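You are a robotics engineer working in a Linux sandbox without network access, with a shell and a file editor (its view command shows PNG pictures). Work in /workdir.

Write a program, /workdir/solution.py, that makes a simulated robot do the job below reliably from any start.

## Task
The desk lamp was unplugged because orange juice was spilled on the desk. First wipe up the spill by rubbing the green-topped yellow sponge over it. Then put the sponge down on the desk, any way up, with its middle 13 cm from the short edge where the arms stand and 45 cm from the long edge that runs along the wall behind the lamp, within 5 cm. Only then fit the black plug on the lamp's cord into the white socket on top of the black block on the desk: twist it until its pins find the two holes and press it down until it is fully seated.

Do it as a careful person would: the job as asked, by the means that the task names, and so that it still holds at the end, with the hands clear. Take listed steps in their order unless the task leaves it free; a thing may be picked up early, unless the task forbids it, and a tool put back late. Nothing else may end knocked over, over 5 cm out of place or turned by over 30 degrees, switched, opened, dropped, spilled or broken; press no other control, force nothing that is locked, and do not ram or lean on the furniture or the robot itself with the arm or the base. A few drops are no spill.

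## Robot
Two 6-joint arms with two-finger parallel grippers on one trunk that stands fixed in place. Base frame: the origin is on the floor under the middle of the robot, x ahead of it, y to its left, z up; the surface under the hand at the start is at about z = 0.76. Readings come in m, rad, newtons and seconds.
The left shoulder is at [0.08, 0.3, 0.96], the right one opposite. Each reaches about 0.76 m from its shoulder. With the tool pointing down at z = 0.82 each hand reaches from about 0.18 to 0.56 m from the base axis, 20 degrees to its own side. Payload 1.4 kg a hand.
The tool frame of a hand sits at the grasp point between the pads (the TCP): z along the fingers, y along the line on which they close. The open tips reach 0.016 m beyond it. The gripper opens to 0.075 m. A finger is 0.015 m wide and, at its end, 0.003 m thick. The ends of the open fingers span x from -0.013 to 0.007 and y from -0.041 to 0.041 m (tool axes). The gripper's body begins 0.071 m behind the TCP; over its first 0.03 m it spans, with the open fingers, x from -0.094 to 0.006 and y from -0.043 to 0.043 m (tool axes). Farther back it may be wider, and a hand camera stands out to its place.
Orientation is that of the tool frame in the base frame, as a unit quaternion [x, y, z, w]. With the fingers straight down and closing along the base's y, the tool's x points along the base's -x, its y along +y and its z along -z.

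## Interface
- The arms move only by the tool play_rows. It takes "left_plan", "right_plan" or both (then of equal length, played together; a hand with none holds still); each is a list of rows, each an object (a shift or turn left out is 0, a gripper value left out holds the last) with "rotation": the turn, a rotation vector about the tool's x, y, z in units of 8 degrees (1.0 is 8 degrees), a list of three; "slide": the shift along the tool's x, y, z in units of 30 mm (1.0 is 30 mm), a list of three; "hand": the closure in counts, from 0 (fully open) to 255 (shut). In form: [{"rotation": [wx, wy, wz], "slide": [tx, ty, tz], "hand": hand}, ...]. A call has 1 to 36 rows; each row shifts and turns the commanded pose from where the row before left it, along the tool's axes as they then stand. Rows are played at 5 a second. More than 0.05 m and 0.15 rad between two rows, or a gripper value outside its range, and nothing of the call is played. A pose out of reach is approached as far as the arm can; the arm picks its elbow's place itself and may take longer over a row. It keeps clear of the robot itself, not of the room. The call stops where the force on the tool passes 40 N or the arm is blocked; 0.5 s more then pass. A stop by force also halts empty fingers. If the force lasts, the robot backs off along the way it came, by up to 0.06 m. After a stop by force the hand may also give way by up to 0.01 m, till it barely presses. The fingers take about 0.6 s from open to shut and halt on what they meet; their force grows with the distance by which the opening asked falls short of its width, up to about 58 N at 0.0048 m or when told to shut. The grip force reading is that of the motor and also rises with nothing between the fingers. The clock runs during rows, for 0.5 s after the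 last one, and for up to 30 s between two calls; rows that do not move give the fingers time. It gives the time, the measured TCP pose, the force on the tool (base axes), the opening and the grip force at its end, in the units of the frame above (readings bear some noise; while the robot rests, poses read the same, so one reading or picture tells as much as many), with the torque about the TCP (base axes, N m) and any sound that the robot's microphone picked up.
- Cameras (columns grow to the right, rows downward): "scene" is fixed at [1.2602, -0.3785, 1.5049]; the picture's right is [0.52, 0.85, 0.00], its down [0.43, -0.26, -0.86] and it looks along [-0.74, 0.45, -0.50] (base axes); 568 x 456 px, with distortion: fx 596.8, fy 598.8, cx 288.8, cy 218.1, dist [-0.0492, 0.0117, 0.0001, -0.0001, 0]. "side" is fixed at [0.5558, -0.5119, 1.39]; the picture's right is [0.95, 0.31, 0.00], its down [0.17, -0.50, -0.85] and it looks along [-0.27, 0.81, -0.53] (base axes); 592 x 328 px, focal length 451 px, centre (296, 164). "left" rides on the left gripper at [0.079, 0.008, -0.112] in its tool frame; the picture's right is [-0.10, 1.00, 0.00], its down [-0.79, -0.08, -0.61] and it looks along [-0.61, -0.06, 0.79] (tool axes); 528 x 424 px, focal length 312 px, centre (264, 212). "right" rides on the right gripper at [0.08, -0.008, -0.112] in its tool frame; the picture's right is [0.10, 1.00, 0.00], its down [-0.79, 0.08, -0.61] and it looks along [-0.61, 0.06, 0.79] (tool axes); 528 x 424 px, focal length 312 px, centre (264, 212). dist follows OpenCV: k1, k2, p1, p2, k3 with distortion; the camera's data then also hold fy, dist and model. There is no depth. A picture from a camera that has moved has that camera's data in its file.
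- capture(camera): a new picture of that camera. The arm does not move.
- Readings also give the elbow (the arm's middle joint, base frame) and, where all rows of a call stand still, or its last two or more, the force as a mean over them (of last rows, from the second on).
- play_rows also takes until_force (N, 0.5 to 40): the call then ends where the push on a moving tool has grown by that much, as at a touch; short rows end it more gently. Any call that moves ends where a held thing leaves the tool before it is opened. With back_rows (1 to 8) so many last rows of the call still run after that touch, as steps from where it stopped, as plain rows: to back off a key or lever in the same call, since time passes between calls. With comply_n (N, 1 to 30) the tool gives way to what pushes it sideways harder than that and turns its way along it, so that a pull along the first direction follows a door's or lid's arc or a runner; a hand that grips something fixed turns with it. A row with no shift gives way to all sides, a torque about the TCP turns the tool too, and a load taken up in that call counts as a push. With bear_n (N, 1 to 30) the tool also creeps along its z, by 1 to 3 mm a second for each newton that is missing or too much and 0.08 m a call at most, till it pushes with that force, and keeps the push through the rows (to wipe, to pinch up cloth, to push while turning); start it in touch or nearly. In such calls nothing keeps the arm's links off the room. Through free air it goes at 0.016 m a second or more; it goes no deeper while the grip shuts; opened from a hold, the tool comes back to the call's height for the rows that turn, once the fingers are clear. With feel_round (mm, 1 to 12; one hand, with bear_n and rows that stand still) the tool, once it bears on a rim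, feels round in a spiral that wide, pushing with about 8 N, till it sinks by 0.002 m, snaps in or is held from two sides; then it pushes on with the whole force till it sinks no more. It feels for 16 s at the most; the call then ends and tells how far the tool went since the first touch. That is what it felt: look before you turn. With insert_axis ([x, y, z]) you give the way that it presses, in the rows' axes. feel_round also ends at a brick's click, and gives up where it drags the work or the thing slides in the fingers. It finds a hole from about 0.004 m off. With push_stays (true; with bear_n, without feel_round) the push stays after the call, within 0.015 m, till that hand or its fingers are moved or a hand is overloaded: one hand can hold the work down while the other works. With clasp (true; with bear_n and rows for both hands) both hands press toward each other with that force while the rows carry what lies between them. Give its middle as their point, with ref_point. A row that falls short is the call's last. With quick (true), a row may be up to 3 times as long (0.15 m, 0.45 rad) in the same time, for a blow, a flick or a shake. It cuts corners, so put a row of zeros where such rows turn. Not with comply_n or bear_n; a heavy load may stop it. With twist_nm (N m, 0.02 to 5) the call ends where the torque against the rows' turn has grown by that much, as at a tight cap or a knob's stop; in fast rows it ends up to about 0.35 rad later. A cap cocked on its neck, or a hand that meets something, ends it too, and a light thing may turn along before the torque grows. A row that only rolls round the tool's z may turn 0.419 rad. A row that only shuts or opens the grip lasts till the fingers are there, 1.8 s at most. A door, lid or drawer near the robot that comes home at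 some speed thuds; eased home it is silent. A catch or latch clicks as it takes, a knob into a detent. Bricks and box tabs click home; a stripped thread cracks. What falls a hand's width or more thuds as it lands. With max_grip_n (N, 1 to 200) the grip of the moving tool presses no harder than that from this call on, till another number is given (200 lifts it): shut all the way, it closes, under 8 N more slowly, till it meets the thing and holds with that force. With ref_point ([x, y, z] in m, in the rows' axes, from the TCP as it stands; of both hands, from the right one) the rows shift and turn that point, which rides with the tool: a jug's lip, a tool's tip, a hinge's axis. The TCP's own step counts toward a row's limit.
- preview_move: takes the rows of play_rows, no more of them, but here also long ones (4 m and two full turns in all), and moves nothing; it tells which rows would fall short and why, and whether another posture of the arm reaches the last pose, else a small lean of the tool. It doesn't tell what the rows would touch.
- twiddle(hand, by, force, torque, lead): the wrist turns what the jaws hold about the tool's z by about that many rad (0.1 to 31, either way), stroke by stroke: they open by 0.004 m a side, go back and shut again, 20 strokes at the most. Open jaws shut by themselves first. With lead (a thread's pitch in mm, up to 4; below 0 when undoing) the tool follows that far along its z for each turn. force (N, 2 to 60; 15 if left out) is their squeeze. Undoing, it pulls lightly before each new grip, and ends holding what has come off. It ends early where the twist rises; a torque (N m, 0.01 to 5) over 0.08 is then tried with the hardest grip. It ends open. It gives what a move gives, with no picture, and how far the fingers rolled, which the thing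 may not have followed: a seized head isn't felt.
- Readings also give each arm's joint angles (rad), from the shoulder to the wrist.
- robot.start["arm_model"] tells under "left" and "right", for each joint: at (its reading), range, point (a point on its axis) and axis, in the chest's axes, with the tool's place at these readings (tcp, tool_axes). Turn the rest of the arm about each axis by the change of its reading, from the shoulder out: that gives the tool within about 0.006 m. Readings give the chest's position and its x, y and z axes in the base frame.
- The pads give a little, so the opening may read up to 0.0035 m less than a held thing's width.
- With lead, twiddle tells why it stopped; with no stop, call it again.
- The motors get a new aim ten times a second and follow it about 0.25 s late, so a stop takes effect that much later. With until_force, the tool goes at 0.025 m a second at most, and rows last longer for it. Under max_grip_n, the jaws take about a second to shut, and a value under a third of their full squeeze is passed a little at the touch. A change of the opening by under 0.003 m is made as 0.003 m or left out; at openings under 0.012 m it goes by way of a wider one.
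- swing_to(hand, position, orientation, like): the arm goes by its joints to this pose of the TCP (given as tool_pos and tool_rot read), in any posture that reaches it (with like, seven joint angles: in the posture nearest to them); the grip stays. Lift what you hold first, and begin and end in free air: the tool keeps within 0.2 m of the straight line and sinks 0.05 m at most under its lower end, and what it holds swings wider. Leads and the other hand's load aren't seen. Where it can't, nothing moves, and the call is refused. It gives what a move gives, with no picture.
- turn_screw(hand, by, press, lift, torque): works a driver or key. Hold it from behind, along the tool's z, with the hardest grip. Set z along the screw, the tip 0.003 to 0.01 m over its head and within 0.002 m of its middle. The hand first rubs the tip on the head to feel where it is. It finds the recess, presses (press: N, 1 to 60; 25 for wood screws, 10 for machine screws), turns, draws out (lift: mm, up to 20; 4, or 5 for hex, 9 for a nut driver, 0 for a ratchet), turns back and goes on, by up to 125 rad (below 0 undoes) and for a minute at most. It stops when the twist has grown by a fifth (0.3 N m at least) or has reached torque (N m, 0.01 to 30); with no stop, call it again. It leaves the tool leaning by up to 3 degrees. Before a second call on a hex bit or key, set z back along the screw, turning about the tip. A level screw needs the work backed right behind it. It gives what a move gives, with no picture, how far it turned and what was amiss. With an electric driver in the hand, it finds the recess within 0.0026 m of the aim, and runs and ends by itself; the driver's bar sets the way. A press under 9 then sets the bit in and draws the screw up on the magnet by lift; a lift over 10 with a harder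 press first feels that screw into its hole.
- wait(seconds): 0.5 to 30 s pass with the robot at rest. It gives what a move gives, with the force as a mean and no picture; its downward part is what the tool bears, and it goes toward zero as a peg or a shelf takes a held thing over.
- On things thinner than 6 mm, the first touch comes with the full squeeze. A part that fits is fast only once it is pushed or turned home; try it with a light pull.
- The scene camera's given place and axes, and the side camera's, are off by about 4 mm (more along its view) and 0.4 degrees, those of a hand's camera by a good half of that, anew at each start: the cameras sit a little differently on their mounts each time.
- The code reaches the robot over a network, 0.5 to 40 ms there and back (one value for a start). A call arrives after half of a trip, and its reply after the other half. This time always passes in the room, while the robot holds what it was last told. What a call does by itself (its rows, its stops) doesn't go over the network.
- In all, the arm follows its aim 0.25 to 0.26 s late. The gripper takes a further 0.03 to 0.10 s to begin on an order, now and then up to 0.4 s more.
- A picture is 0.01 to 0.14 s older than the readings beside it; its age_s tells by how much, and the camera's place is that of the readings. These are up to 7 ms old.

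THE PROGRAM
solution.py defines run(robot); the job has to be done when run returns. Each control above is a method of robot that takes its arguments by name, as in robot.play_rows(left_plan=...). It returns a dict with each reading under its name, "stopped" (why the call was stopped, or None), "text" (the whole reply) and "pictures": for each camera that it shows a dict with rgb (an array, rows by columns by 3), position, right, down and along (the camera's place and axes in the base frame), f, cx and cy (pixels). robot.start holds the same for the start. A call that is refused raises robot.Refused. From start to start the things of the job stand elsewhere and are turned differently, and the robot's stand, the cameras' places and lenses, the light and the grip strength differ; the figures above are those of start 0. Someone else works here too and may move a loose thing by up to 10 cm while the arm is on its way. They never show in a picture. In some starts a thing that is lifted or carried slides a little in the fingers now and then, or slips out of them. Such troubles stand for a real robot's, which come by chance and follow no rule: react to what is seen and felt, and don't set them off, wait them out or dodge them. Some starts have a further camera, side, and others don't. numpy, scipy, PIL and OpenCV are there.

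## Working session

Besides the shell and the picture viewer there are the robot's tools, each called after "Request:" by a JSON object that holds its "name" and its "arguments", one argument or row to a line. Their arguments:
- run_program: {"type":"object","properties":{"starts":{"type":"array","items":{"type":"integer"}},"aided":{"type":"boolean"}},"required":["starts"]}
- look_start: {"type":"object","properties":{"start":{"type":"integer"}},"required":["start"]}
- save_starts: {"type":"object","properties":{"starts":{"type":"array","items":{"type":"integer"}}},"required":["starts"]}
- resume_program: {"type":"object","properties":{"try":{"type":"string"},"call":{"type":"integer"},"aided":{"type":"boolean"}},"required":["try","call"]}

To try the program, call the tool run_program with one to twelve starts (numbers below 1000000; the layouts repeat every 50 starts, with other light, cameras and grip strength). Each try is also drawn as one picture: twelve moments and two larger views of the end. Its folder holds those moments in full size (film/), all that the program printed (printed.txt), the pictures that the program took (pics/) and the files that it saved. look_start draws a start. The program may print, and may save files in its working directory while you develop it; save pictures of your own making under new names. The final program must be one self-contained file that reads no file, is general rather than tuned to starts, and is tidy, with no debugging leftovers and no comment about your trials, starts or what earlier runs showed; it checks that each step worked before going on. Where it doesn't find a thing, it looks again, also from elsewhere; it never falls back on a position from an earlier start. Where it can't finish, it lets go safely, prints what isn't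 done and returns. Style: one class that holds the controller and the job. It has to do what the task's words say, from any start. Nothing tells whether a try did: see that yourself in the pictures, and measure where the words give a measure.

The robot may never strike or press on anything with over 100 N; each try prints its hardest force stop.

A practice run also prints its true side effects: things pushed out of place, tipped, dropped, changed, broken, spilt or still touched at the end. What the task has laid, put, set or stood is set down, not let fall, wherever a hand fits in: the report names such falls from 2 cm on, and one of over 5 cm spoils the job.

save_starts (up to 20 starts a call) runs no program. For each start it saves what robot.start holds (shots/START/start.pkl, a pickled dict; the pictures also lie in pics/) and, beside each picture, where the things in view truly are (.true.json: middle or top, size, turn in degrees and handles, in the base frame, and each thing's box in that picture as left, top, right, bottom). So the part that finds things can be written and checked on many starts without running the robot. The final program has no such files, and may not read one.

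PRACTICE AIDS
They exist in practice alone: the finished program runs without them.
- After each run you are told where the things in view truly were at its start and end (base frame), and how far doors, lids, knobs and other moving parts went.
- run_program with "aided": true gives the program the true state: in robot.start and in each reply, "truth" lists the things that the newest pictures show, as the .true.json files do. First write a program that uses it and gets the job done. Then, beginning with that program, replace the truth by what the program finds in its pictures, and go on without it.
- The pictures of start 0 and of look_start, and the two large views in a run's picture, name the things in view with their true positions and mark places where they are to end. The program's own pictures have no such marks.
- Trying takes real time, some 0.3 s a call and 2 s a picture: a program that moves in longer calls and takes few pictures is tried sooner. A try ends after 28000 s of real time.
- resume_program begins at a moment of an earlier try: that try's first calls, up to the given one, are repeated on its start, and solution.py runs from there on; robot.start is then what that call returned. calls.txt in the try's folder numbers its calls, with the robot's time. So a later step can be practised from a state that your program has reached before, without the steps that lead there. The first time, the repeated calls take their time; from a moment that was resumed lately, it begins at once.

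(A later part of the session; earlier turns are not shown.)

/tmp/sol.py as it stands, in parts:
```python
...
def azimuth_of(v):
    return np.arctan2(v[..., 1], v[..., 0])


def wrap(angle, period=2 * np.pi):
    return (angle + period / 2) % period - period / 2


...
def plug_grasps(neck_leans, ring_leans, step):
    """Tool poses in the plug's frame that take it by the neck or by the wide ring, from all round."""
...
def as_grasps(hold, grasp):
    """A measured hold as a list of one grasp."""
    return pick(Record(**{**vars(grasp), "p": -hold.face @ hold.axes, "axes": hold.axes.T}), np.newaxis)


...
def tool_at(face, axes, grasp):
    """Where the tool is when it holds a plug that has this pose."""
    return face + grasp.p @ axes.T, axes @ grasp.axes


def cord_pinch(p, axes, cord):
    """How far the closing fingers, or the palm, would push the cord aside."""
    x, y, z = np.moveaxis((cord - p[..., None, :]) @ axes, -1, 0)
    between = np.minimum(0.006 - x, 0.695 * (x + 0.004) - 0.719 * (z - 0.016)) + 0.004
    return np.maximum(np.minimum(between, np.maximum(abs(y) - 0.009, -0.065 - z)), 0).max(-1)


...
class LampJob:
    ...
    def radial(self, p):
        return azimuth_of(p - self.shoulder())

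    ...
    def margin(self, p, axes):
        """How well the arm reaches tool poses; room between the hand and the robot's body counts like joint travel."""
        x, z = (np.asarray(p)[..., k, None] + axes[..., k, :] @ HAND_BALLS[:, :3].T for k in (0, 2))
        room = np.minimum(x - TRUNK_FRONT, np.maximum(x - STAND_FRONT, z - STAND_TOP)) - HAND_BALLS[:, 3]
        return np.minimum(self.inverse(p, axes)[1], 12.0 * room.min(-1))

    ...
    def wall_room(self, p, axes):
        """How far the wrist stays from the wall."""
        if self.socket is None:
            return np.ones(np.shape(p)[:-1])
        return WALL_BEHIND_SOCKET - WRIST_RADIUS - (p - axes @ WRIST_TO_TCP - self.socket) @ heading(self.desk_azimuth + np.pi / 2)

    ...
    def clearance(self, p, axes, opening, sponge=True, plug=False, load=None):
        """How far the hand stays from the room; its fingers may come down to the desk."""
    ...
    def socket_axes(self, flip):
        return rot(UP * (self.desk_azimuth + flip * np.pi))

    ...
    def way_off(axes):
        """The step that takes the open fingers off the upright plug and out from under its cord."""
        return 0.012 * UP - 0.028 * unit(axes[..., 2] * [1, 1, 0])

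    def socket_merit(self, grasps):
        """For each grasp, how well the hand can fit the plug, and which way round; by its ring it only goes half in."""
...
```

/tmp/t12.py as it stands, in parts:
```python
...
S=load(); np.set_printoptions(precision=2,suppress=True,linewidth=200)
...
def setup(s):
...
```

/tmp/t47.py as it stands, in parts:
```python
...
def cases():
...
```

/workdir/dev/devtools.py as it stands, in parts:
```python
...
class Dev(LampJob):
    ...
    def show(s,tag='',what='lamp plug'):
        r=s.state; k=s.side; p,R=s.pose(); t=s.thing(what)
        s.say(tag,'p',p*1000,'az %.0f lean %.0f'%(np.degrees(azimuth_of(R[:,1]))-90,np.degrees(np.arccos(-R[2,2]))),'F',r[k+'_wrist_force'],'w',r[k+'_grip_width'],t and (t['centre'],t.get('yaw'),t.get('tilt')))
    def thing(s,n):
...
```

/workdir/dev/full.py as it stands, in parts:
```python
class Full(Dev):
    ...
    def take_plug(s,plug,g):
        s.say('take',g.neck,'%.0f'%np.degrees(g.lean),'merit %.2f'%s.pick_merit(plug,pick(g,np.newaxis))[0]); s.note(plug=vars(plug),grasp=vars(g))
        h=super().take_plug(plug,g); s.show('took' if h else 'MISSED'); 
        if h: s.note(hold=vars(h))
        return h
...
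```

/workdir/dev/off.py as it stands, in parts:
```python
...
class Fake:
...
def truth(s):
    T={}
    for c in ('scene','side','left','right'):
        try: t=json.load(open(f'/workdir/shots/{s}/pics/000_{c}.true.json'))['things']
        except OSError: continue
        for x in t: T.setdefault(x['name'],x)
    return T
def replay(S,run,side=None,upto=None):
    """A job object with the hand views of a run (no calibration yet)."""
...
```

```bash
cd /workdir && python3 dev/rep.py 037 39 32 | grep -v sponge | grep -v juice | grep -v wiped | grep -v "put goal"| cut -c1-165; python3 dev/rep.py 037 5 | sed -n 9,14p;  python3 dev/rep.py 037 1 | sed -n 10,30p
```

```text
== 32
 36 plug [589.1 169.2 773.9] tilt 53 pins 55 match 0.77 sure 0.63 n3 ([0.601, 0.161, 0.781], -125.0, 55)
 90 plug [590.6 169.6 772.0] tilt 54 pins 53 match 0.72 sure 0.65 n3 ([0.601, 0.161, 0.781], -125.0, 55)
 90 shift 0.86 [538.7 244.8 774.5] tilt 54
 90 take False 100 merit 1.00
103 took p [589.0 167.0 781.4] az -44 lean 47 F [-3.8, 1.3, 1.5] w 0.035 ([0.602, 0.16, 0.781], -124.0, 55)
106 ! stopped in row 4 (left hand): the held thing left the tool; the comman []
110 laid p [535.5 245.2 893.1] az -54 lean 44 F [6.4, 0.0, -1.7] w 0.0515 ([0.588, 0.173, 0.778], -152.0, 89)
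130 plug [576.8 184.7 775.8] tilt 87 pins 28 match 0.73 sure 0.35 n5 ([0.588, 0.173, 0.778], -152.0, 89)
130 shift 0.67 [501.4 298.8 778.0] tilt 87
130 take False 110 merit 1.00
149 took p [579.5 181.4 784.6] az -62 lean 24 F [-0.4, -0.5, 0.6] w 0.0347 ([0.59, 0.172, 0.78], -151.0, 89)
161 laid p [493.0 309.4 894.3] az -78 lean 23 F [-0.5, -0.9, -3.4] w 0.0518 ([0.513, 0.284, 0.778], -165.0, 88)
180 plug [504.0 297.6 775.7] tilt 88 pins 15 match 0.82 sure 0.29 n5 ([0.513, 0.284, 0.778], -165.0, 88)
180 take True 50 merit 1.00
195 took p [510.8 261.9 791.0] az -76 lean 40 F [-3.4, 0.2, 1.1] w 0.0229 ([0.518, 0.285, 0.779], -167.0, 87)
201 inspect [-0.0 1.7 1.1] [-2.2 -2.6 1.5] 0.64
210 sight off [-0.7 0.9 11.4] slip 0 track [-3.6 1.4 0.1] p [619.4 376.1 873.7] az 70 lean 49 F [3.8, -0.5, 0.8] w 0.0229 ([0.63, 0.382, 0.844], -1.0, 1)
219 sight off [-1.1 -0.9 -0.9] slip 1 track [-0.4 0.2 -0.6] p [614.4 370.8 862.2] az 69 lean 48 F [-9.0, 1.0, -0.3] w 0.0229 ([0.627, 0.378, 0.834], -7.0, 5)
220 ! ['left hand out of reach, approached as far as the arm can: ro']
224 inspect [-1.9 -1.5 3.2] [-4.4 3.8 -4.7] 0.63
225 shift 0.84 [504.6 283.2 779.0] tilt 0
233 laid p [463.0 280.2 892.4] az 3 lean 50 F [-0.1, -0.2, -3.3] w 0.0418 ([0.538, 0.235, 0.778], -157.0, 90)
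253 plug [528.3 247.7 775.2] tilt 89 pins 23 match 0.80 sure 0.23 n5 ([0.538, 0.235, 0.778], -157.0, 90)
253 shift 0.70 [534.5 232.9 779.0] tilt 0
253 take True 65 merit 0.48
272 took p [538.6 220.7 783.6] az -67 lean 37 F [3.2, -2.0, 3.2] w 0.0239 ([0.54, 0.24, 0.778], -158.0, 91)
282 laid p [502.7 215.5 891.4] az 30 lean 64 F [0.5, 1.1, -2.5] w 0.0422 ([0.547, 0.229, 0.789], -100.0, 3)
302 plug [540.5 231.9 776.4] tilt 4 pins 86 match 0.91 sure 0.47 n5 ([0.547, 0.229, 0.789], -100.0, 3)
302 take True 50 merit 0.96
314 took p [540.7 234.9 815.8] az -53 lean 48 F [-3.5, -0.3, 1.5] w 0.0239 ([0.55, 0.231, 0.789], -103.0, 3)
319 inspect [0.4 0.1 0.3] [-0.1 -0.3 -8.7] 0.78
327 sight off [0.3 0.8 14.3] slip 0 track [-0.9 0.4 0.7] p [621.9 383.0 875.7] az 50 lean 51 F [0.7, -1.0, 1.3] w 0.0239 ([0.631, 0.381, 0.848], 0.0, 0)
336 sight off [-1.4 -0.4 -14.5] slip 0 track [-1.8 0.0 -0.1] p [620.1 383.4 846.9] az 50 lean 50 F [-2.6, 0.4, 4.5] w 0.0239 ([0.63, 0.38, 0.82], 0.0, 1)
337 press 15 [-1.7, 0.8, 14.7]
338 press 20 [1.1, -0.7, 19.2]
339 ! ['heard: snap']
339 press 26 [3.7, -0.7, 24.2]
341 ! ['left hand out of reach, approached as far as the arm can: ro']
353 gap 0.4 match 0.71 p [527.4 380.9 850.8] az -1 lean 60 F [-0.1, -0.3, 2.2] w 0.075 ([0.63, 0.38, 0.816], 0.0, 0)

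== 39
 34 plug [468.4 271.0 775.8] tilt 88 pins 180 match 0.85 sure 0.84 n3 ([0.468, 0.261, 0.778], 0.0, 90)
 87 plug [468.3 271.2 775.9] tilt 90 pins 1 match 0.88 sure 0.82 n3 ([0.468, 0.261, 0.778], 0.0, 90)
 87 shift 0.83 [468.6 255.2 779.0] tilt 0
 87 take True 60 merit 1.00
 98 took p [465.9 237.8 787.3] az -89 lean 31 F [-0.5, -1.8, 0.8] w 0.0241 ([0.469, 0.261, 0.778], 0.0, 90)
109 laid p [438.6 226.9 894.6] az 47 lean 60 F [-0.1, 1.2, -2.4] w 0.0421 ([0.471, 0.276, 0.779], 7.0, 82)
119 plug [473.3 264.6 775.9] tilt 82 pins 7 match 0.82 sure 0.63 n3 ([0.471, 0.276, 0.779], 7.0, 82)
119 shift 0.85 [453.6 213.9 777.8] tilt 82
119 take False 90 merit 1.00
136 took p [471.8 268.1 785.3] az -258 lean 8 F [-0.2, 0.6, -0.4] w 0.0346 ([0.471, 0.276, 0.779], 7.0, 82)
148 laid p [454.6 218.5 893.4] az -259 lean 9 F [-1.0, 1.6, -2.1] w 0.0517 ([0.454, 0.238, 0.778], 20.0, 105)
158 plug [457.6 226.9 778.3] tilt 103 pins 19 match 0.77 sure 0.72 n3 ([0.454, 0.238, 0.778], 20.0, 105)
158 take False 65 merit 0.91
173 ! stopped in row 1 (left hand): the force on the tool passed its limit a []
173 took p [451.9 238.5 790.4] az -249 lean 43 F [0.2, -0.3, -0.3] w 0.0346 ([0.456, 0.24, 0.778], 20.0, 104)
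178 inspect [-4.2 -0.8 0.4] [-10.1 6.1 -0.5] 0.57
187 sight off [0.1 0.1 10.2] slip 0 track [-0.8 0.2 0.8] p [529.3 367.1 844.2] az 87 lean 54 F [1.2, -0.7, 1.3] w 0.0356 ([0.531, 0.381, 0.845], 6.0, 10)
190 ! stopped in row 14 (left hand): the held thing left the tool; the comma []
193 sight off [0.7 -4.3 -13.7] slip 0 track 0 p [529.7 363.5 820.7] az 89 lean 53 F [1.2, -0.2, 2.9] w 0.0349 ([0.531, 0.382, 0.829], 0.0, 4)
194 press 15 [-0.9, 0.1, 14.4]
198 ! ['left hand out of reach, approached as far as the arm can: ro']
208 gap None p [441.4 370.5 878.1] az -0 lean 61 F [-0.7, 0.2, 1.9] w 0.0749 ([0.531, 0.381, 0.83], 0.0, 3)
229 plug [531.0 380.6 817.8] tilt 4 pins 1 match 0.75 sure 0.12 n5 ([0.531, 0.381, 0.83], 0.0, 3)
229 take True 50 merit 1.00
243 took p [526.6 380.9 855.5] az 11 lean 49 F [-2.2, 0.8, 1.0] w 0.0238 ([0.531, 0.382, 0.829], 0.0, 5)
249 inspect [-0.6 -0.9 1.4] [0.6 4.0 -0.8] 0.75
255 sight off [-0.5 -0.7 11.6] slip 0 track [0.1 0.5 -0.3] p [526.6 378.6 872.3] az 11 lean 47 F [0.3, -0.2, 2.0] w 0.0238 ([0.531, 0.379, 0.846], 0.0, 1)
263 sight off [-3.0 -4.2 -8.3] slip 0 track [-0.1 -2.2 -0.2] p [523.6 376.7 852.4] az 11 lean 47 F [1.3, 0.3, -1.1] w 0.0243 ([0.529, 0.38, 0.827], 0.0, 3)
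264 press 15 [6.9, 0.8, 10.4]
265 press 20 [3.4, 1.5, 14.5]
266 press 26 [5.7, 2.2, 19.1]
267 ! stopped in row 4 (left hand): the arm was blocked; the commanded pose []
267 press 31 [-3.3, -0.3, 2.2]
268 ! stopped in row 4 (left hand): the arm was blocked; the commanded pose []
268 press 35 [-6.1, -0.7, 9.5]
269 ! stopped in row 4 (left hand): the arm was blocked; the commanded pose []
269 press 38 [-9.1, -1.8, 9.5]
283 gap 3.2 match 0.57 p [431.5 370.9 866.0] az -0 lean 55 F [0.5, -0.1, 3.2] w 0.0747 ([0.531, 0.38, 0.821], 0.0, 1)
283 take True 40 merit 1.00
303 took p [518.6 378.7 843.2] az 10 lean 38 F [-4.4, -1.6, 3.5] w 0.0241 ([0.53, 0.38, 0.82], 0.0, 1)
306 press 15 [0.3, -0.3, 14.8]
307 press 20 [0.6, 0.1, 18.7]
308 ! ['heard: snap']
308 press 26 [2.3, -0.4, 20.5]
322 gap 0.6 match 0.79 p [431.4 370.9 866.9] az -0 lean 55 F [0.4, -1.3, 2.5] w 0.0751 ([0.53, 0.38, 0.816], 0.0, 1)

 91 juice 0.0 cm2 
110 plug [604.3 182.7 777.7] tilt 1 pins 96 match 0.84 sure 0.16 n5 ([0.604, 0.177, 0.789], 103.0, 1)
110 take True 50 merit 1.00
127 took p [600.6 178.2 819.2] az 56 lean 51 F [-3.6, 2.0, -0.1] w 0.0234 ([0.605, 0.176, 0.79], 103.0, 1)
132 inspect [0.8 0.7 -1.1] [2.4 -0.3 9.3] 0.69
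133 shift 0.92 [604.3 182.7 779.0] tilt 1
 97 plug [553.8 247.6 778.1] tilt 7 pins 147 match 0.82 sure 0.49 n4 ([0.557, 0.251, 0.789], -30.0, 8)
 97 take True 50 merit 1.00
112 took p [543.0 245.9 816.4] az -23 lean 53 F [-3.7, -0.1, 1.2] w 0.0239 ([0.557, 0.25, 0.789], -29.0, 9)
115 ! stopped in row 9 (left hand): the held thing left the tool; the comman []
115 LOST p [469.0 246.9 840.1] az -8 lean 1 F [2.0, 0.4, 0.2] w 0.0029 ([0.477, 0.25, 0.791], 4.0, 17)
129 plug [485.2 218.3 776.5] tilt 88 pins 24 match 0.75 sure 0.69 n3 ([0.493, 0.213, 0.778], 26.0, 90)
129 shift 0.56 [404.3 292.6 778.0] tilt 88
129 take False 110 merit 1.00
141 took p [483.2 213.8 781.4] az -65 lean 22 F [-5.7, 0.3, 1.5] w 0.0349 ([0.493, 0.212, 0.778], 27.0, 90)
153 laid p [401.2 304.2 894.4] az -80 lean 22 F [-0.8, -0.5, -2.6] w 0.0519 ([0.419, 0.292, 0.778], 25.0, 90)
160 plug [410.2 298.5 775.6] tilt 89 pins 25 match 0.88 sure 0.74 n2 ([0.419, 0.292, 0.778], 25.0, 90)
160 take True 50 merit 0.56
179 MISSED p [428.4 246.4 894.7] az -62 lean 49 F [-3.8, 2.2, -1.2] w 0.0424 ([0.433, 0.322, 0.778], 7.0, 90)
186 plug [428.6 329.5 775.4] tilt 89 pins 6 match 0.90 sure 1.10 n2 ([0.433, 0.322, 0.778], 7.0, 90)
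186 take True 60 merit 0.74
200 took p [429.6 297.4 787.7] az -84 lean 31 F [-0.7, -0.7, 1.1] w 0.0239 ([0.432, 0.323, 0.778], 5.0, 91)
205 inspect [-1.8 -0.4 4.3] [7.3 -0.6 -0.7] 0.63
214 sight off [-0.9 0.4 9.0] slip 0 track [-0.4 0.9 2.0] p [526.4 371.0 869.0] az -269 lean 53 F [5.0, -2.7, -0.5] w 0.0231 ([0.53, 0.384, 0.841], 179.0, 2)
223 sight off [-0.8 -11.6 -11.2] slip 0 track [-0.7 -2.7 0.4] p [525.6 361.9 849.0] az -270 lean 50 F [6.1, -2.0, 3.6] w 0.0218 ([0.53, 0.38, 0.82], 180.0, 0)
224 press 15 [4.7, -3.2, 14.7]
225 ! ['heard: snap']
```

```bash
cd /workdir && cat /tmp/t30.py | head -20; for r in 32 39 5 4; do echo == $r; python3 /tmp/t30.py 037_start$r 2>&1 | cut -c1-420; done
```

```text
import sys; sys.path.insert(0,'/workdir/dev')
from off import *
S=load(); np.set_printoptions(precision=3,suppress=True)
start,log,cal=pickle.load(open(f'/workdir/runs/{sys.argv[1]}/log.pkl','rb'))
n=0
for i,(name,k,r) in enumerate(log):
    n+=name!='note'
    if name=='play_rows' and ('out of reach' in r['text'] or r['stopped']):
        side='left' if 'left_plan' in k else 'right'
        print(i+1,'call',n,len(k[side+'_plan']),'rows',[l[:260] for l in r['text'].split('\n') if 'reach' in l or 'stopped' in l],r[side+'_tool_pos'],r[side+'_joint angles'])
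== 32
106 call 104 5 rows ['stopped in row 4 (left hand): the held thing left the tool; the commanded pose is now the measured one'] [0.5628, 0.2194, 0.8159] [0.016, 0.726, 0.0, 1.642, 0.209, 0.942, -0.777]
220 call 213 13 rows ["left hand out of reach, approached as far as the arm can: row 6 (row 6: the arm can't take that pose from this posture; short by 0.008 m and 0.035 rad)"] [0.6209, 0.3734, 0.8846] [0.009, 1.229, 0.0, 0.351, 1.29, 2.29, 1.211]
341 call 328 3 rows ["left hand out of reach, approached as far as the arm can: row 1 (row 1: the arm can't take that pose from this posture; short by 0.0 m and 0.07 rad)"] [0.6278, 0.3808, 0.8475] [-0.017, 0.843, 0.0, 1.337, 0.271, 2.161, 0.634]
== 39
173 call 168 2 rows ['stopped in row 1 (left hand): the force on the tool passed its limit at 40 N (the readings are from after the stop); the commanded pose is now the measured one'] [0.4509, 0.2374, 0.7904] [-0.194, 0.628, 0.0, 2.253, -0.14, 0.909, 1.726]
190 call 183 19 rows ['stopped in row 14 (left hand): the held thing left the tool; the commanded pose is now the measured one'] [0.5276, 0.3631, 0.8215] [0.089, 1.016, 0.0, 1.07, 1.192, 2.48, 1.618]
198 call 191 3 rows ['left hand out of reach, approached as far as the arm can: row 3 (row 3: joint 4 at its end (1 is at the shoulder); short by 0.011 m and 0.0 rad)'] [0.5187, 0.3376, 0.8813] [0.141, 1.007, 0.0, 0.852, 1.532, 2.459, 1.714]
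267 call 257 4 rows ['stopped in row 4 (left hand): the arm was blocked; the commanded pose is now the measured one'] [0.5263, 0.3788, 0.8498] [-0.155, 0.415, 0.0, 2.082, -0.206, 1.597, -0.028]
268 call 258 4 rows ['stopped in row 4 (left hand): the arm was blocked; the commanded pose is now the measured one'] [0.5258, 0.3793, 0.8464] [-0.155, 0.419, 0.0, 2.108, -0.255, 1.6, -0.023]
269 call 259 4 rows ['stopped in row 4 (left hand): the arm was blocked; the commanded pose is now the measured one'] [0.5267, 0.3791, 0.8451] [-0.155, 0.424, 0.0, 2.122, -0.288, 1.599, -0.024]
== 5
250 call 241 3 rows ["left hand out of reach, approached as far as the arm can: row 1 (row 1: the arm can't take that pose from this posture; short by 0.0 m and 0.07 rad)"] [0.5752, 0.3379, 0.8482] [-0.251, 0.7, 0.0, 1.593, 0.281, 0.791, -0.937]
== 4
70 call 70 3 rows ['left hand out of reach, approached as far as the arm can: row 2 (row 2: the arm is stretched; short by 0.007 m and 0.0 rad)'] [0.5313, -0.0975, 0.877] [0.705, 1.276, 0.0, 0.281, 0.983, 1.574, -0.052]
164 call 161 15 rows ['left hand out of reach, approached as far as the arm can: row 6 (row 6: the arm is stretched; short by 0.007 m and 0.035 rad)'] [0.7225, 0.2826, 0.8671] [0.126, 1.339, 0.0, 0.33, 0.688, 2.091, 0.445]
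```

```bash
cd /workdir && python3 - <<'E'
import sys; sys.path.insert(0,'dev')
from off import *
for s in range(50):
    T=truth(s); f=Fake(s); c=f.start['chest position']
    so=np.array(T['desk socket']['centre']); pl=np.array(T['lamp plug']['centre']); sp=np.array(T['sponge']['centre'])
    r=lambda p,y:np.hypot(p[0]-0.08-c[0],p[1]-y-c[1])
    if min(r(so,.3),r(so,-.3))>0.62 or s in(7,8,43): print(s,so[:2],'yaw',T['desk socket']['yaw'],'r %.2f %.2f'%(r(so,.3),r(so,-.3)),'plug',pl[:2],T['lamp plug'].get('tilt'),'r %.2f %.2f'%(r(pl,.3),r(pl,-.3)),'sponge',sp[:2],'r %.2f %.2f'%(r(sp,.3),r(sp,-.3)))
E
```

```text
4 [0.73 0.28] yaw 0.0 r 0.65 0.87 plug [0.687 0.076] 1 r 0.65 0.71 sponge [0.518 0.158] r 0.46 0.63
7 [ 0.785 -0.177] yaw -45.0 r 0.85 0.72 plug [ 0.724 -0.306] 3 r 0.88 0.64 sponge [ 0.547 -0.115] r 0.62 0.50
8 [0.78 0.33] yaw 0.0 r 0.70 0.94 plug [0.791 0.194] 1 r 0.72 0.87 sponge [0.563 0.215] r 0.49 0.71
11 [0.73 0.28] yaw 0.0 r 0.65 0.87 plug [0.744 0.128] 0 r 0.69 0.79 sponge [0.515 0.172] r 0.45 0.64
16 [0.73 0.28] yaw 0.0 r 0.65 0.87 plug [0.698 0.108] 66 r 0.65 0.74 sponge [0.537 0.154] r 0.48 0.64
22 [0.73 0.28] yaw 0.0 r 0.65 0.87 plug [0.704 0.106] 1 r 0.65 0.74 sponge [0.547 0.17 ] r 0.48 0.66
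28 [0.73 0.28] yaw 0.0 r 0.65 0.87 plug [0.636 0.173] 0 r 0.57 0.73 sponge [0.536 0.152] r 0.48 0.64
30 [0.73 0.38] yaw 0.0 r 0.66 0.94 plug [0.703 0.261] 1 r 0.62 0.84 sponge [0.539 0.254] r 0.46 0.72
31 [0.73 0.28] yaw 0.0 r 0.65 0.87 plug [0.618 0.147] 90 r 0.56 0.70 sponge [0.525 0.148] r 0.47 0.63
43 [0.73 0.28] yaw 0.0 r 0.65 0.87 plug [0.637 0.174] 90 r 0.57 0.73 sponge [0.534 0.171] r 0.47 0.65
```

```bash
cd /workdir && cat > /tmp/t49.py <<'E'
import sys; sys.path.insert(0,'/tmp')
from t12 import *
for s in (7,8):
    d,plug=setup(s); print(s,d.robot.start['arm_model'][d.side]['range'] if s==7 else '')
    for lean in (50,55,60,65,70,75):
        g=S.plug_grasps([lean],[],5); p,A=S.tool_at(plug.face,plug.axes,g)
        m=d.margin(p,A); m2=d.margin(p+0.04*S.UP,A); c=d.clearance(p,A,0.042); before=p-0.04*A[...,2]; c2=d.clearance(before,A,0.042); k=np.minimum(m/0.18,c/0.01).argmax()
        ps,As=S.tool_at(d.socket,d.socket_axes(0),g); ms=d.margin(ps,As); ms2=d.margin(ps+0.045*S.UP,As); cs=d.clearance(ps,As,0.036); j=np.minimum(ms2/0.18,cs/0.006).argmax()
        print(lean,'take az %.0f margin %.2f lifted %.2f clear %.3f %.3f cord %.3f'%(np.degrees(S.wrap(S.azimuth_of(A[k,:,2])-d.radial(plug.face))),m[k],m2[k],c[k],c2[k],S.cord_pinch(p,A,plug.cord)[k]),'| socket az %.0f margin %.2f up %.2f clear %.3f'%(np.degrees(S.wrap(S.azimuth_of(As[j,:,2])-d.radial(d.socket))),ms[j],ms2[j],cs[j]))
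E
python3 /tmp/t49.py
```

```text
7 [[-2.58309, 3.01942], [-1.53589, 2.05949], [0.0, 0.0], [0.03491, 3.05433], [-1.53589, 1.53589], [0.03491, 3.10669], [-2.05949, 2.05949]]
50 take az -1 margin 0.50 lifted 0.44 clear 0.031 0.044 cord 0.000 | socket az 0 margin -0.54 up -0.60 clear 0.023
55 take az -16 margin 0.61 lifted 0.56 clear 0.033 0.048 cord 0.000 | socket az 0 margin -0.40 up -0.45 clear 0.023
60 take az -36 margin 0.45 lifted 0.41 clear 0.020 0.040 cord 0.000 | socket az 0 margin -0.27 up -0.31 clear 0.023
65 take az -46 margin 0.28 lifted 0.24 clear 0.008 0.024 cord 0.000 | socket az 0 margin 0.08 up -0.05 clear 0.023
70 take az -51 margin 0.20 lifted 0.17 clear -0.005 0.009 cord 0.000 | socket az 0 margin 0.32 up 0.28 clear 0.021
75 take az -56 margin -0.01 lifted -0.01 clear -0.018 -0.007 cord 0.000 | socket az -20 margin 0.28 up 0.28 clear 0.009
8 
50 take az 2 margin -0.55 lifted -0.59 clear 0.046 0.063 cord 0.000 | socket az -2 margin -0.42 up -0.48 clear 0.023
55 take az 2 margin -0.41 lifted -0.44 clear 0.033 0.056 cord 0.000 | socket az -2 margin -0.28 up -0.33 clear 0.023
60 take az 2 margin -0.29 lifted -0.31 clear 0.020 0.040 cord 0.000 | socket az -2 margin 0.09 up -0.13 clear 0.023
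65 take az 2 margin -0.02 lifted -0.08 clear 0.008 0.024 cord 0.000 | socket az -2 margin 0.35 up 0.30 clear 0.023
70 take az -18 margin 0.05 lifted 0.06 clear -0.005 0.009 cord 0.000 | socket az -2 margin 0.50 up 0.48 clear 0.021
75 take az -33 margin -0.28 lifted -0.26 clear -0.018 -0.007 cord 0.000 | socket az -2 margin 0.60 up 0.60 clear 0.009
```

```bash
cd /workdir && cat > /tmp/t50.py <<'E'
import sys; sys.path.insert(0,'/tmp')
from t47 import *
for c in cases():
    if c['run'] not in ('037_start5','037_start31','037_start32','037_start1'): continue
    d=replay(S,c['run'],upto=0); d.side='left'; g=S.Record(**c['grasp'])
    for h in (c['prior'],c['old']):
        G=S.as_grasps(h,g); m,flip=d.socket_merit(G); p,A=S.tool_at(d.socket,d.socket_axes(flip[0]),G)
        print(c['run'],'merit %.2f'%m[0],'az %.0f lean %.0f'%(np.degrees(S.azimuth_of(A[0,:,1]))-90,np.degrees(np.arccos(-A[0,2,2]))),'margin %.2f up %.2f clear %.3f wall %.3f'%(d.margin(p,A)[0],d.margin(p+0.045*S.UP,A)[0],d.clearance(p,A,0.036)[0],d.wall_room(p+d.way_off(A),A)[0]),end=' || ')
    print()
E
python3 /tmp/t50.py
```

```text
037_start1 merit 0.75 az -270 lean 60 margin 0.25 up 0.16 clear 0.023 wall 0.252 || 037_start1 merit 0.89 az -269 lean 53 margin 0.32 up 0.18 clear 0.024 wall 0.236 || 
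037_start31 merit 0.51 az 5 lean 49 margin 0.26 up 0.09 clear 0.022 wall 0.114 || 037_start31 merit -1.39 az 7 lean 46 margin 0.00 up -0.25 clear 0.022 wall 0.107 || 
037_start31 merit 0.97 az 20 lean 55 margin 0.43 up 0.33 clear 0.023 wall 0.143 || 037_start31 merit 0.98 az 14 lean 56 margin 0.53 up 0.45 clear 0.023 wall 0.128 || 
037_start32 merit 0.89 az 71 lean 50 margin 0.35 up 0.18 clear 0.025 wall 0.226 || 037_start32 merit 0.91 az 70 lean 49 margin 0.53 up 0.40 clear 0.025 wall 0.219 || 
037_start32 merit 0.95 az 41 lean 50 margin 1.01 up 0.94 clear 0.024 wall 0.181 || 037_start32 merit 0.94 az 50 lean 51 margin 0.91 up 0.83 clear 0.025 wall 0.195 || 
037_start5 merit 0.94 az -39 lean 49 margin 0.85 up 0.85 clear 0.026 wall 0.011 || 037_start5 merit -0.81 az -48 lean 51 margin 0.71 up 0.71 clear 0.011 wall -0.010 || 
037_start5 merit 0.93 az -44 lean 50 margin 0.79 up 0.79 clear 0.023 wall 0.003 || 037_start5 merit -1.40 az -49 lean 54 margin 0.68 up 0.68 clear 0.008 wall -0.014 || 
037_start5 merit 0.93 az -44 lean 50 margin 0.80 up 0.80 clear 0.022 wall 0.003 || 037_start5 merit 0.47 az -48 lean 50 margin 0.76 up 0.76 clear 0.018 wall -0.003 || 
```

```bash
cd /workdir && wc -l src/*.py dev/*.py && cat src/a_head.py src/b_view.py
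```

```text
   100 src/a_head.py
   156 src/b_view.py
   141 src/c_socket.py
   110 src/d_desk.py
   301 src/e_plug.py
   259 src/m_arm.py
   112 src/n_look.py
    69 src/o_room.py
   149 src/p_sponge.py
    75 src/q_plan.py
   149 src/r_plug.py
   119 src/s_fit.py
    35 src/t_job.py
    41 dev/base.py
    52 dev/devtools.py
    27 dev/e1.py
    14 dev/e10.py
    19 dev/e11.py
    15 dev/e12.py
    17 dev/e13.py
    33 dev/e14.py
    20 dev/e15.py
    17 dev/e16.py
     6 dev/e17.py
    21 dev/e2.py
    14 dev/e3.py
    11 dev/e4.py
    20 dev/e5.py
    21 dev/e6.py
    22 dev/e7.py
    10 dev/e8.py
    17 dev/e9.py
    41 dev/full.py
    36 dev/kin.py
    13 dev/mont.py
    73 dev/off.py
    25 dev/rep.py
    12 dev/sheet.py
    40 dev/study.py
    21 dev/vis0.py
  2433 total
"""Wipe up the spill, put the sponge away, and plug the desk lamp in."""

from itertools import combinations, product
from types import SimpleNamespace as Record

import cv2
import numpy as np
from scipy.ndimage import gaussian_filter1d, maximum_filter1d, minimum_filter1d
from scipy.optimize import least_squares
from scipy.spatial import cKDTree
from scipy.spatial.transform import Rotation

UP = np.array([0.0, 0.0, 1.0])
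DESK_Z, SAFE_Z = 0.76, 0.9
GOAL_FROM_SHORT_EDGE, GOAL_FROM_LONG_EDGE = 0.13, 0.45

# The arm: link lengths, and the grasp point as seen from the wrist's yaw axis.
SHOULDER_OUT, UPPER_ARM, FOREARM, FOREARM_KINK, WRIST_LINK = 0.02, 0.264, 0.2522, 0.2402, 0.074
WRIST_TO_TCP = np.array([0.044, 0.0, 0.1663])
WRIST_RADIUS = 0.07
# How far ahead the robot's trunk and its stand reach, and the stand's top.
TRUNK_FRONT, STAND_FRONT, STAND_TOP = 0.125, 0.168, 0.875
SIDES = {"left": 1.0, "right": -1.0}
JOINTS = [0, 1, 3, 4, 5, 6]
JOINT_STIFFNESS = np.array([80.0, 80.0, 80.0, 10.0, 10.0, 10.0])

# The hand, in tool axes: the corners of a finger, with y counted outward from its pad.
FULL_OPENING = 0.075
FINGER = np.array([[0.006, 0.0, 0.016], [-0.004, 0.0, 0.016], [0.006, 0.003, 0.016], [-0.004, 0.003, 0.016],
                   [-0.094, 0.0, -0.071], [-0.094, 0.012, -0.071], [0.006, 0.0, -0.071],
                   [0.006, 0.023, -0.04], [0.006, 0.027, -0.062]])
FINGERTIPS = np.array([[0.0055, 0.04, 0.0155], [0.0055, -0.04, 0.0155]])
# Balls (x, y, z, radius) that cover a finger, and the rest of the hand with its camera.
FINGER_BALLS = np.array([[0.001, 0.0015, 0.012, 0.004], [0.0, 0.004, -0.008, 0.007], [-0.004, 0.009, -0.025, 0.01],
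                         [-0.007, 0.012, -0.042, 0.013], [-0.008, 0.013, -0.062, 0.015], [-0.025, 0.003, -0.012, 0.005],
                         [-0.05, 0.005, -0.036, 0.007], [-0.085, 0.006, -0.068, 0.009]])
HAND_BALLS = np.array([[x, y, -0.091, 0.021] for x in (-0.074, -0.044, -0.014) for y in (-0.028, 0.0, 0.028)]
                      + [[-0.044, 0.0, -0.13, 0.04], [-0.044, 0.0, -0.17, 0.045], [0.04, 0.0, -0.125, 0.016],
                         [0.079, -0.015, -0.112, 0.02], [0.079, 0.015, -0.112, 0.02]])
SPONGE_BALLS, PLUG_BALLS = np.array([[0.0, 0.0, 0.005, 0.03]]), np.array([[0.0, 0.0, 0.005, 0.05]])
PINCH_POINT = np.array([-0.002, 0.0, 0.005])
GAZE = np.array([-0.33, 0.0, 0.944])

# The things of the job, as made.
SPONGE_GRIP, APPROACH = 12.0, 0.04
WOOD_CHROMA = np.array([0.39, -0.48])
SPONGE_SIZE, SPONGE_ROUNDING = np.array([0.09, 0.06, 0.031]), 0.005
SOCKET_Z, SOCKET_RING, BLOCK_HALF = DESK_Z + 0.045, 0.025, 0.053
PLATE_HALF, PLATE_ROUNDING = 0.0425, 0.0035
WALL_BEHIND_SOCKET, BULKY_HEIGHT = 0.165, 0.092
# The plug's outline: distance from its face toward the cord, and radius.
PLUG_PROFILE = np.array([[0, 0], [0, 18], [12, 18], [21, 12.6], [35.5, 11.3], [39, 8.5], [40, 4.5], [40.1, 0]]) / 1000
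PLUG_MIDDLE = 0.016
PIN_OFFSET, PIN_LENGTH, PIN_RADIUS = 0.0095, 0.019, 0.0023
PIN_CONTRASTS = np.array([[0.5, 1.2, 0.0], [0.5, 0.0, 0.0], [0.0, -0.1, 1.0]], np.float32)
# Where the pins are set down, likeliest first: steps along and across the camera's view, and a turn of the plug.
SEARCH_STEPS = [(0, 0, 0)] + sorted(product(range(-3, 4), repeat=3), key=lambda steps: np.square(steps) @ [0.7, 1.6, 1.1])
SEARCH_PATTERN = np.array(SEARCH_STEPS[:46]) * [0.0025, 0.002, 0.17]
PRESSES = (15.0, 20.0, 26.0, 31.0, 35.0, 38.0)


class GiveUp(Exception):
    """A step of the job cannot be finished."""


def unit(v):
    v = np.asarray(v, float)
    return v / np.maximum(np.linalg.norm(v, axis=-1, keepdims=True), 1e-12)


def limited(v, length):
    return v * min(1.0, length / max(np.linalg.norm(v), 1e-12))


def rot(vector):
    return cv2.Rodrigues(np.asarray(vector, float))[0]


def rotvec(matrix):
    return Rotation.from_matrix(matrix).as_rotvec()


def heading(azimuth):
    return np.stack([np.cos(azimuth), np.sin(azimuth), np.zeros_like(azimuth, float)], -1)


def azimuth_of(v):
    return np.arctan2(v[..., 1], v[..., 0])


def wrap(angle, period=2 * np.pi):
    return (angle + period / 2) % period - period / 2


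def leaning(azimuth, lean):
    """Tool axes with the fingers leaning from straight down toward an azimuth."""
    azimuth, lean = np.broadcast_arrays(np.asarray(azimuth, float), lean)
    z = heading(azimuth) * np.sin(lean)[..., None] - UP * np.cos(lean)[..., None]
    y = heading(azimuth + np.pi / 2)
    return np.stack([np.cross(y, z), y, z], -1)


# -------------------------------------------------------------------- pictures

def chroma(rgb):
    """The logarithms of red and of blue over green."""
    return np.log((rgb[..., ::2] + 3) / (rgb[..., 1:2] + 3))


def white_balance(picture):
    """Gains that take a camera's colour cast out, judged by the wood that it shows."""
    pixels = np.asarray(picture["rgb"], np.float32)[::3, ::3].reshape(-1, 3)
    tints = chroma(pixels[(pixels[:, 1] > 60) & (pixels.max(1) < 245)])
    if len(tints) < 200:
        return np.ones(3, np.float32)
    warm = np.argsort(tints[:, 0] - tints[:, 1])[int(0.6 * len(tints)):int(0.9 * len(tints))]
    cast = np.clip(np.median(tints[warm], 0) - WOOD_CHROMA, -0.35, 0.35)
    red, blue = cast - np.clip(cast, -0.04, 0.04)
    return np.exp([-red, 0.0, -blue]).astype(np.float32)


def make_view(picture, gains):
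    rgb = np.asarray(picture["rgb"], np.float32) * gains
    axes = Rotation.from_matrix(np.c_[picture["right"], picture["down"], picture["along"]]).as_matrix()
    return Record(rgb=rgb, p=np.array(picture["position"], float), axes=axes,
                  focal=np.array([picture["f"], picture.get("fy", picture["f"])]),
                  centre=np.array([picture["cx"], picture["cy"]]) - 0.5,
                  lens=picture.get("dist", (0.0, 0.0)), clear=np.ones(rgb.shape[:2], np.float32))


def project(view, points):
    local = (np.asarray(points) - view.p) @ view.axes
    flat = local[..., :2] / np.maximum(local[..., 2:], 1e-3)
    square = np.minimum((flat * flat).sum(-1, keepdims=True), 1.0)
    return flat * (1 + square * (view.lens[0] + square * view.lens[1])) * view.focal + view.centre


def ray(view, pixels):
    flat = (np.asarray(pixels, float) - view.centre) / view.focal
    return unit(np.concatenate([flat, np.ones_like(flat[..., :1])], -1)) @ view.axes.T


def on_plane(view, pixels, z):
    way = ray(view, pixels)
    return view.p + way * (z - view.p[2]) / np.minimum(way[..., 2:], -1e-3)


def sample(image, pixels):
    """The image's values at these places; zero outside it."""
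    flat = np.clip(pixels, -1e4, 1e4).astype(np.float32).reshape(-1, 2)
    padded = np.vstack([flat, np.zeros((512 - len(flat) % 512, 2), np.float32)]).reshape(-1, 512, 2)
    values = cv2.remap(image, padded, None, cv2.INTER_LINEAR)
    return values.reshape((-1,) + image.shape[2:])[:len(flat)].reshape(pixels.shape[:-1] + image.shape[2:])


def level_grid(middle, half, cell, azimuth=0.0):
    """A level square of points; its rows run along the azimuth."""
    steps = np.arange(-round(half / cell), round(half / cell) + 1) * cell
    return (np.asarray(middle) + steps[:, None, None] * heading(azimuth)
            + steps[None, :, None] * heading(azimuth + np.pi / 2))


def seen_at(view, points):
    """The colours that a view shows at these points, and where it shows them at all."""
    pixels = project(view, points)
    return sample(view.rgb, pixels), sample(view.clear, pixels) > 0.99


def blur(image, sigma):
    return cv2.GaussianBlur(np.asarray(image, np.float32), (0, 0), sigma)


def ramp(x, low, high):
    return np.clip((x - low) / (high - low), 0.0, 1.0).astype(np.float32)


def ring_kernel(inner, outer):
    steps = np.arange(-int(outer), int(outer) + 1)
    radius = np.hypot(steps[:, None], steps[None, :])
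    kernel = ((radius >= inner) & (radius <= outer)).astype(np.float32)
    return kernel / kernel.sum()


def mean_within(total, weight, inner, outer, prior):
    """Weighted means over a ring round each cell; they tend to a prior where little was seen."""
    kernel = ring_kernel(inner, outer)
    return (cv2.filter2D(total, -1, kernel) + 0.15 * prior) / (cv2.filter2D(weight, -1, kernel) + 0.15)


def peaks(score, count, apart):
    """The cells of the highest separate peaks, best first."""
    score, found = score.astype(np.float32), []
    for _ in range(count):
        cell = np.unravel_index(score.argmax(), score.shape)
        found.append((cell, float(score[cell])))
        cv2.circle(score, (int(cell[1]), int(cell[0])), apart, -9.0, -1)
    return found


def greenness(rgb):
    return ramp((rgb[..., 1] + 4) / (np.maximum(rgb[..., 0], rgb[..., 2]) + 6), 1.02, 1.14)


def yellowness(rgb):
    return ramp((rgb[..., 1] + 3) / (rgb[..., 0] + 6), 0.7, 0.78) * ramp((rgb[..., 1] + 3) / (rgb[..., 2] + 6), 1.7, 2.1)


def whiteness(rgb):
    return ramp(rgb.min(-1) / (rgb.max(-1) + 4), 0.62, 0.75) * ramp(rgb.mean(-1), 90, 150)


def gather(views, points, measure):
    """The sum of a measure of colour over the views, and how many of them show each point."""
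    total, weight = np.zeros((2,) + points.shape[:-1], np.float32)
    for view in views:
        rgb, seen = seen_at(view, points)
        total += measure(rgb) * seen
        weight += seen
    return total, weight


def sponge_candidates(views):
    """Where a green top of the sponge's size may be, best first."""
    cell = 0.004
    points = level_grid([0.55, 0.0, DESK_Z + SPONGE_SIZE[2]], 0.6, cell)
    green, weight = gather(views, points, greenness)
    yellow, _ = gather(views, points, yellowness)
    score = (mean_within(green, weight, 0, 0.03 / cell, 0) - mean_within(green, weight, 0.055 / cell, 0.075 / cell, 0.3)
             + np.minimum(3 * mean_within(yellow, weight, 0.025 / cell, 0.06 / cell, 0), 0.3))
    return [(points[at], value) for at, value in peaks(score, 3, 15)]


def socket_candidates(views):
    """Where a white plate with a dark border may be, best first."""
    cell = 0.004
    points = level_grid([0.55, 0.0, SOCKET_Z], 0.6, cell)
    white, weight = gather(views, points, whiteness)
    dark, _ = gather(views, points, lambda rgb: ramp(rgb.max(-1), 90, 50))
    score = (mean_within(white, weight, 0, 0.036 / cell, 0) - mean_within(white, weight, 0.06 / cell, 0.08 / cell, 0.2)
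             + np.minimum(mean_within(dark, weight, 0.048 / cell, 0.06 / cell, 0), 0.3))
    return [(points[at], value) for at, value in peaks(score, 4, 15)]


def finger_corners(opening):
    corners = FINGER + [0.0, opening / 2, 0.0]
    return corners, corners * [1, -1, 1]


def mask_hand(view, tool, opening, margin):
    """Mark the part of a hand camera's picture that the hand itself covers."""
    covered = np.zeros(view.rgb.shape[:2], np.uint8)
    rail = np.array([[x, y, z] for x in (-0.094, 0.006) for y in (-0.07, 0.07) for z in (-0.06, -0.09)])
    for corners in finger_corners(opening) + (rail,):
        outline = cv2.convexHull(np.rint(project(view, tool[0] + corners @ tool[1].T)).astype(np.int32))
        cv2.fillConvexPoly(covered, outline, 1)
    view.clear = 1.0 - cv2.dilate(covered, np.ones((2 * margin + 1,) * 2, np.uint8)).astype(np.float32)
```

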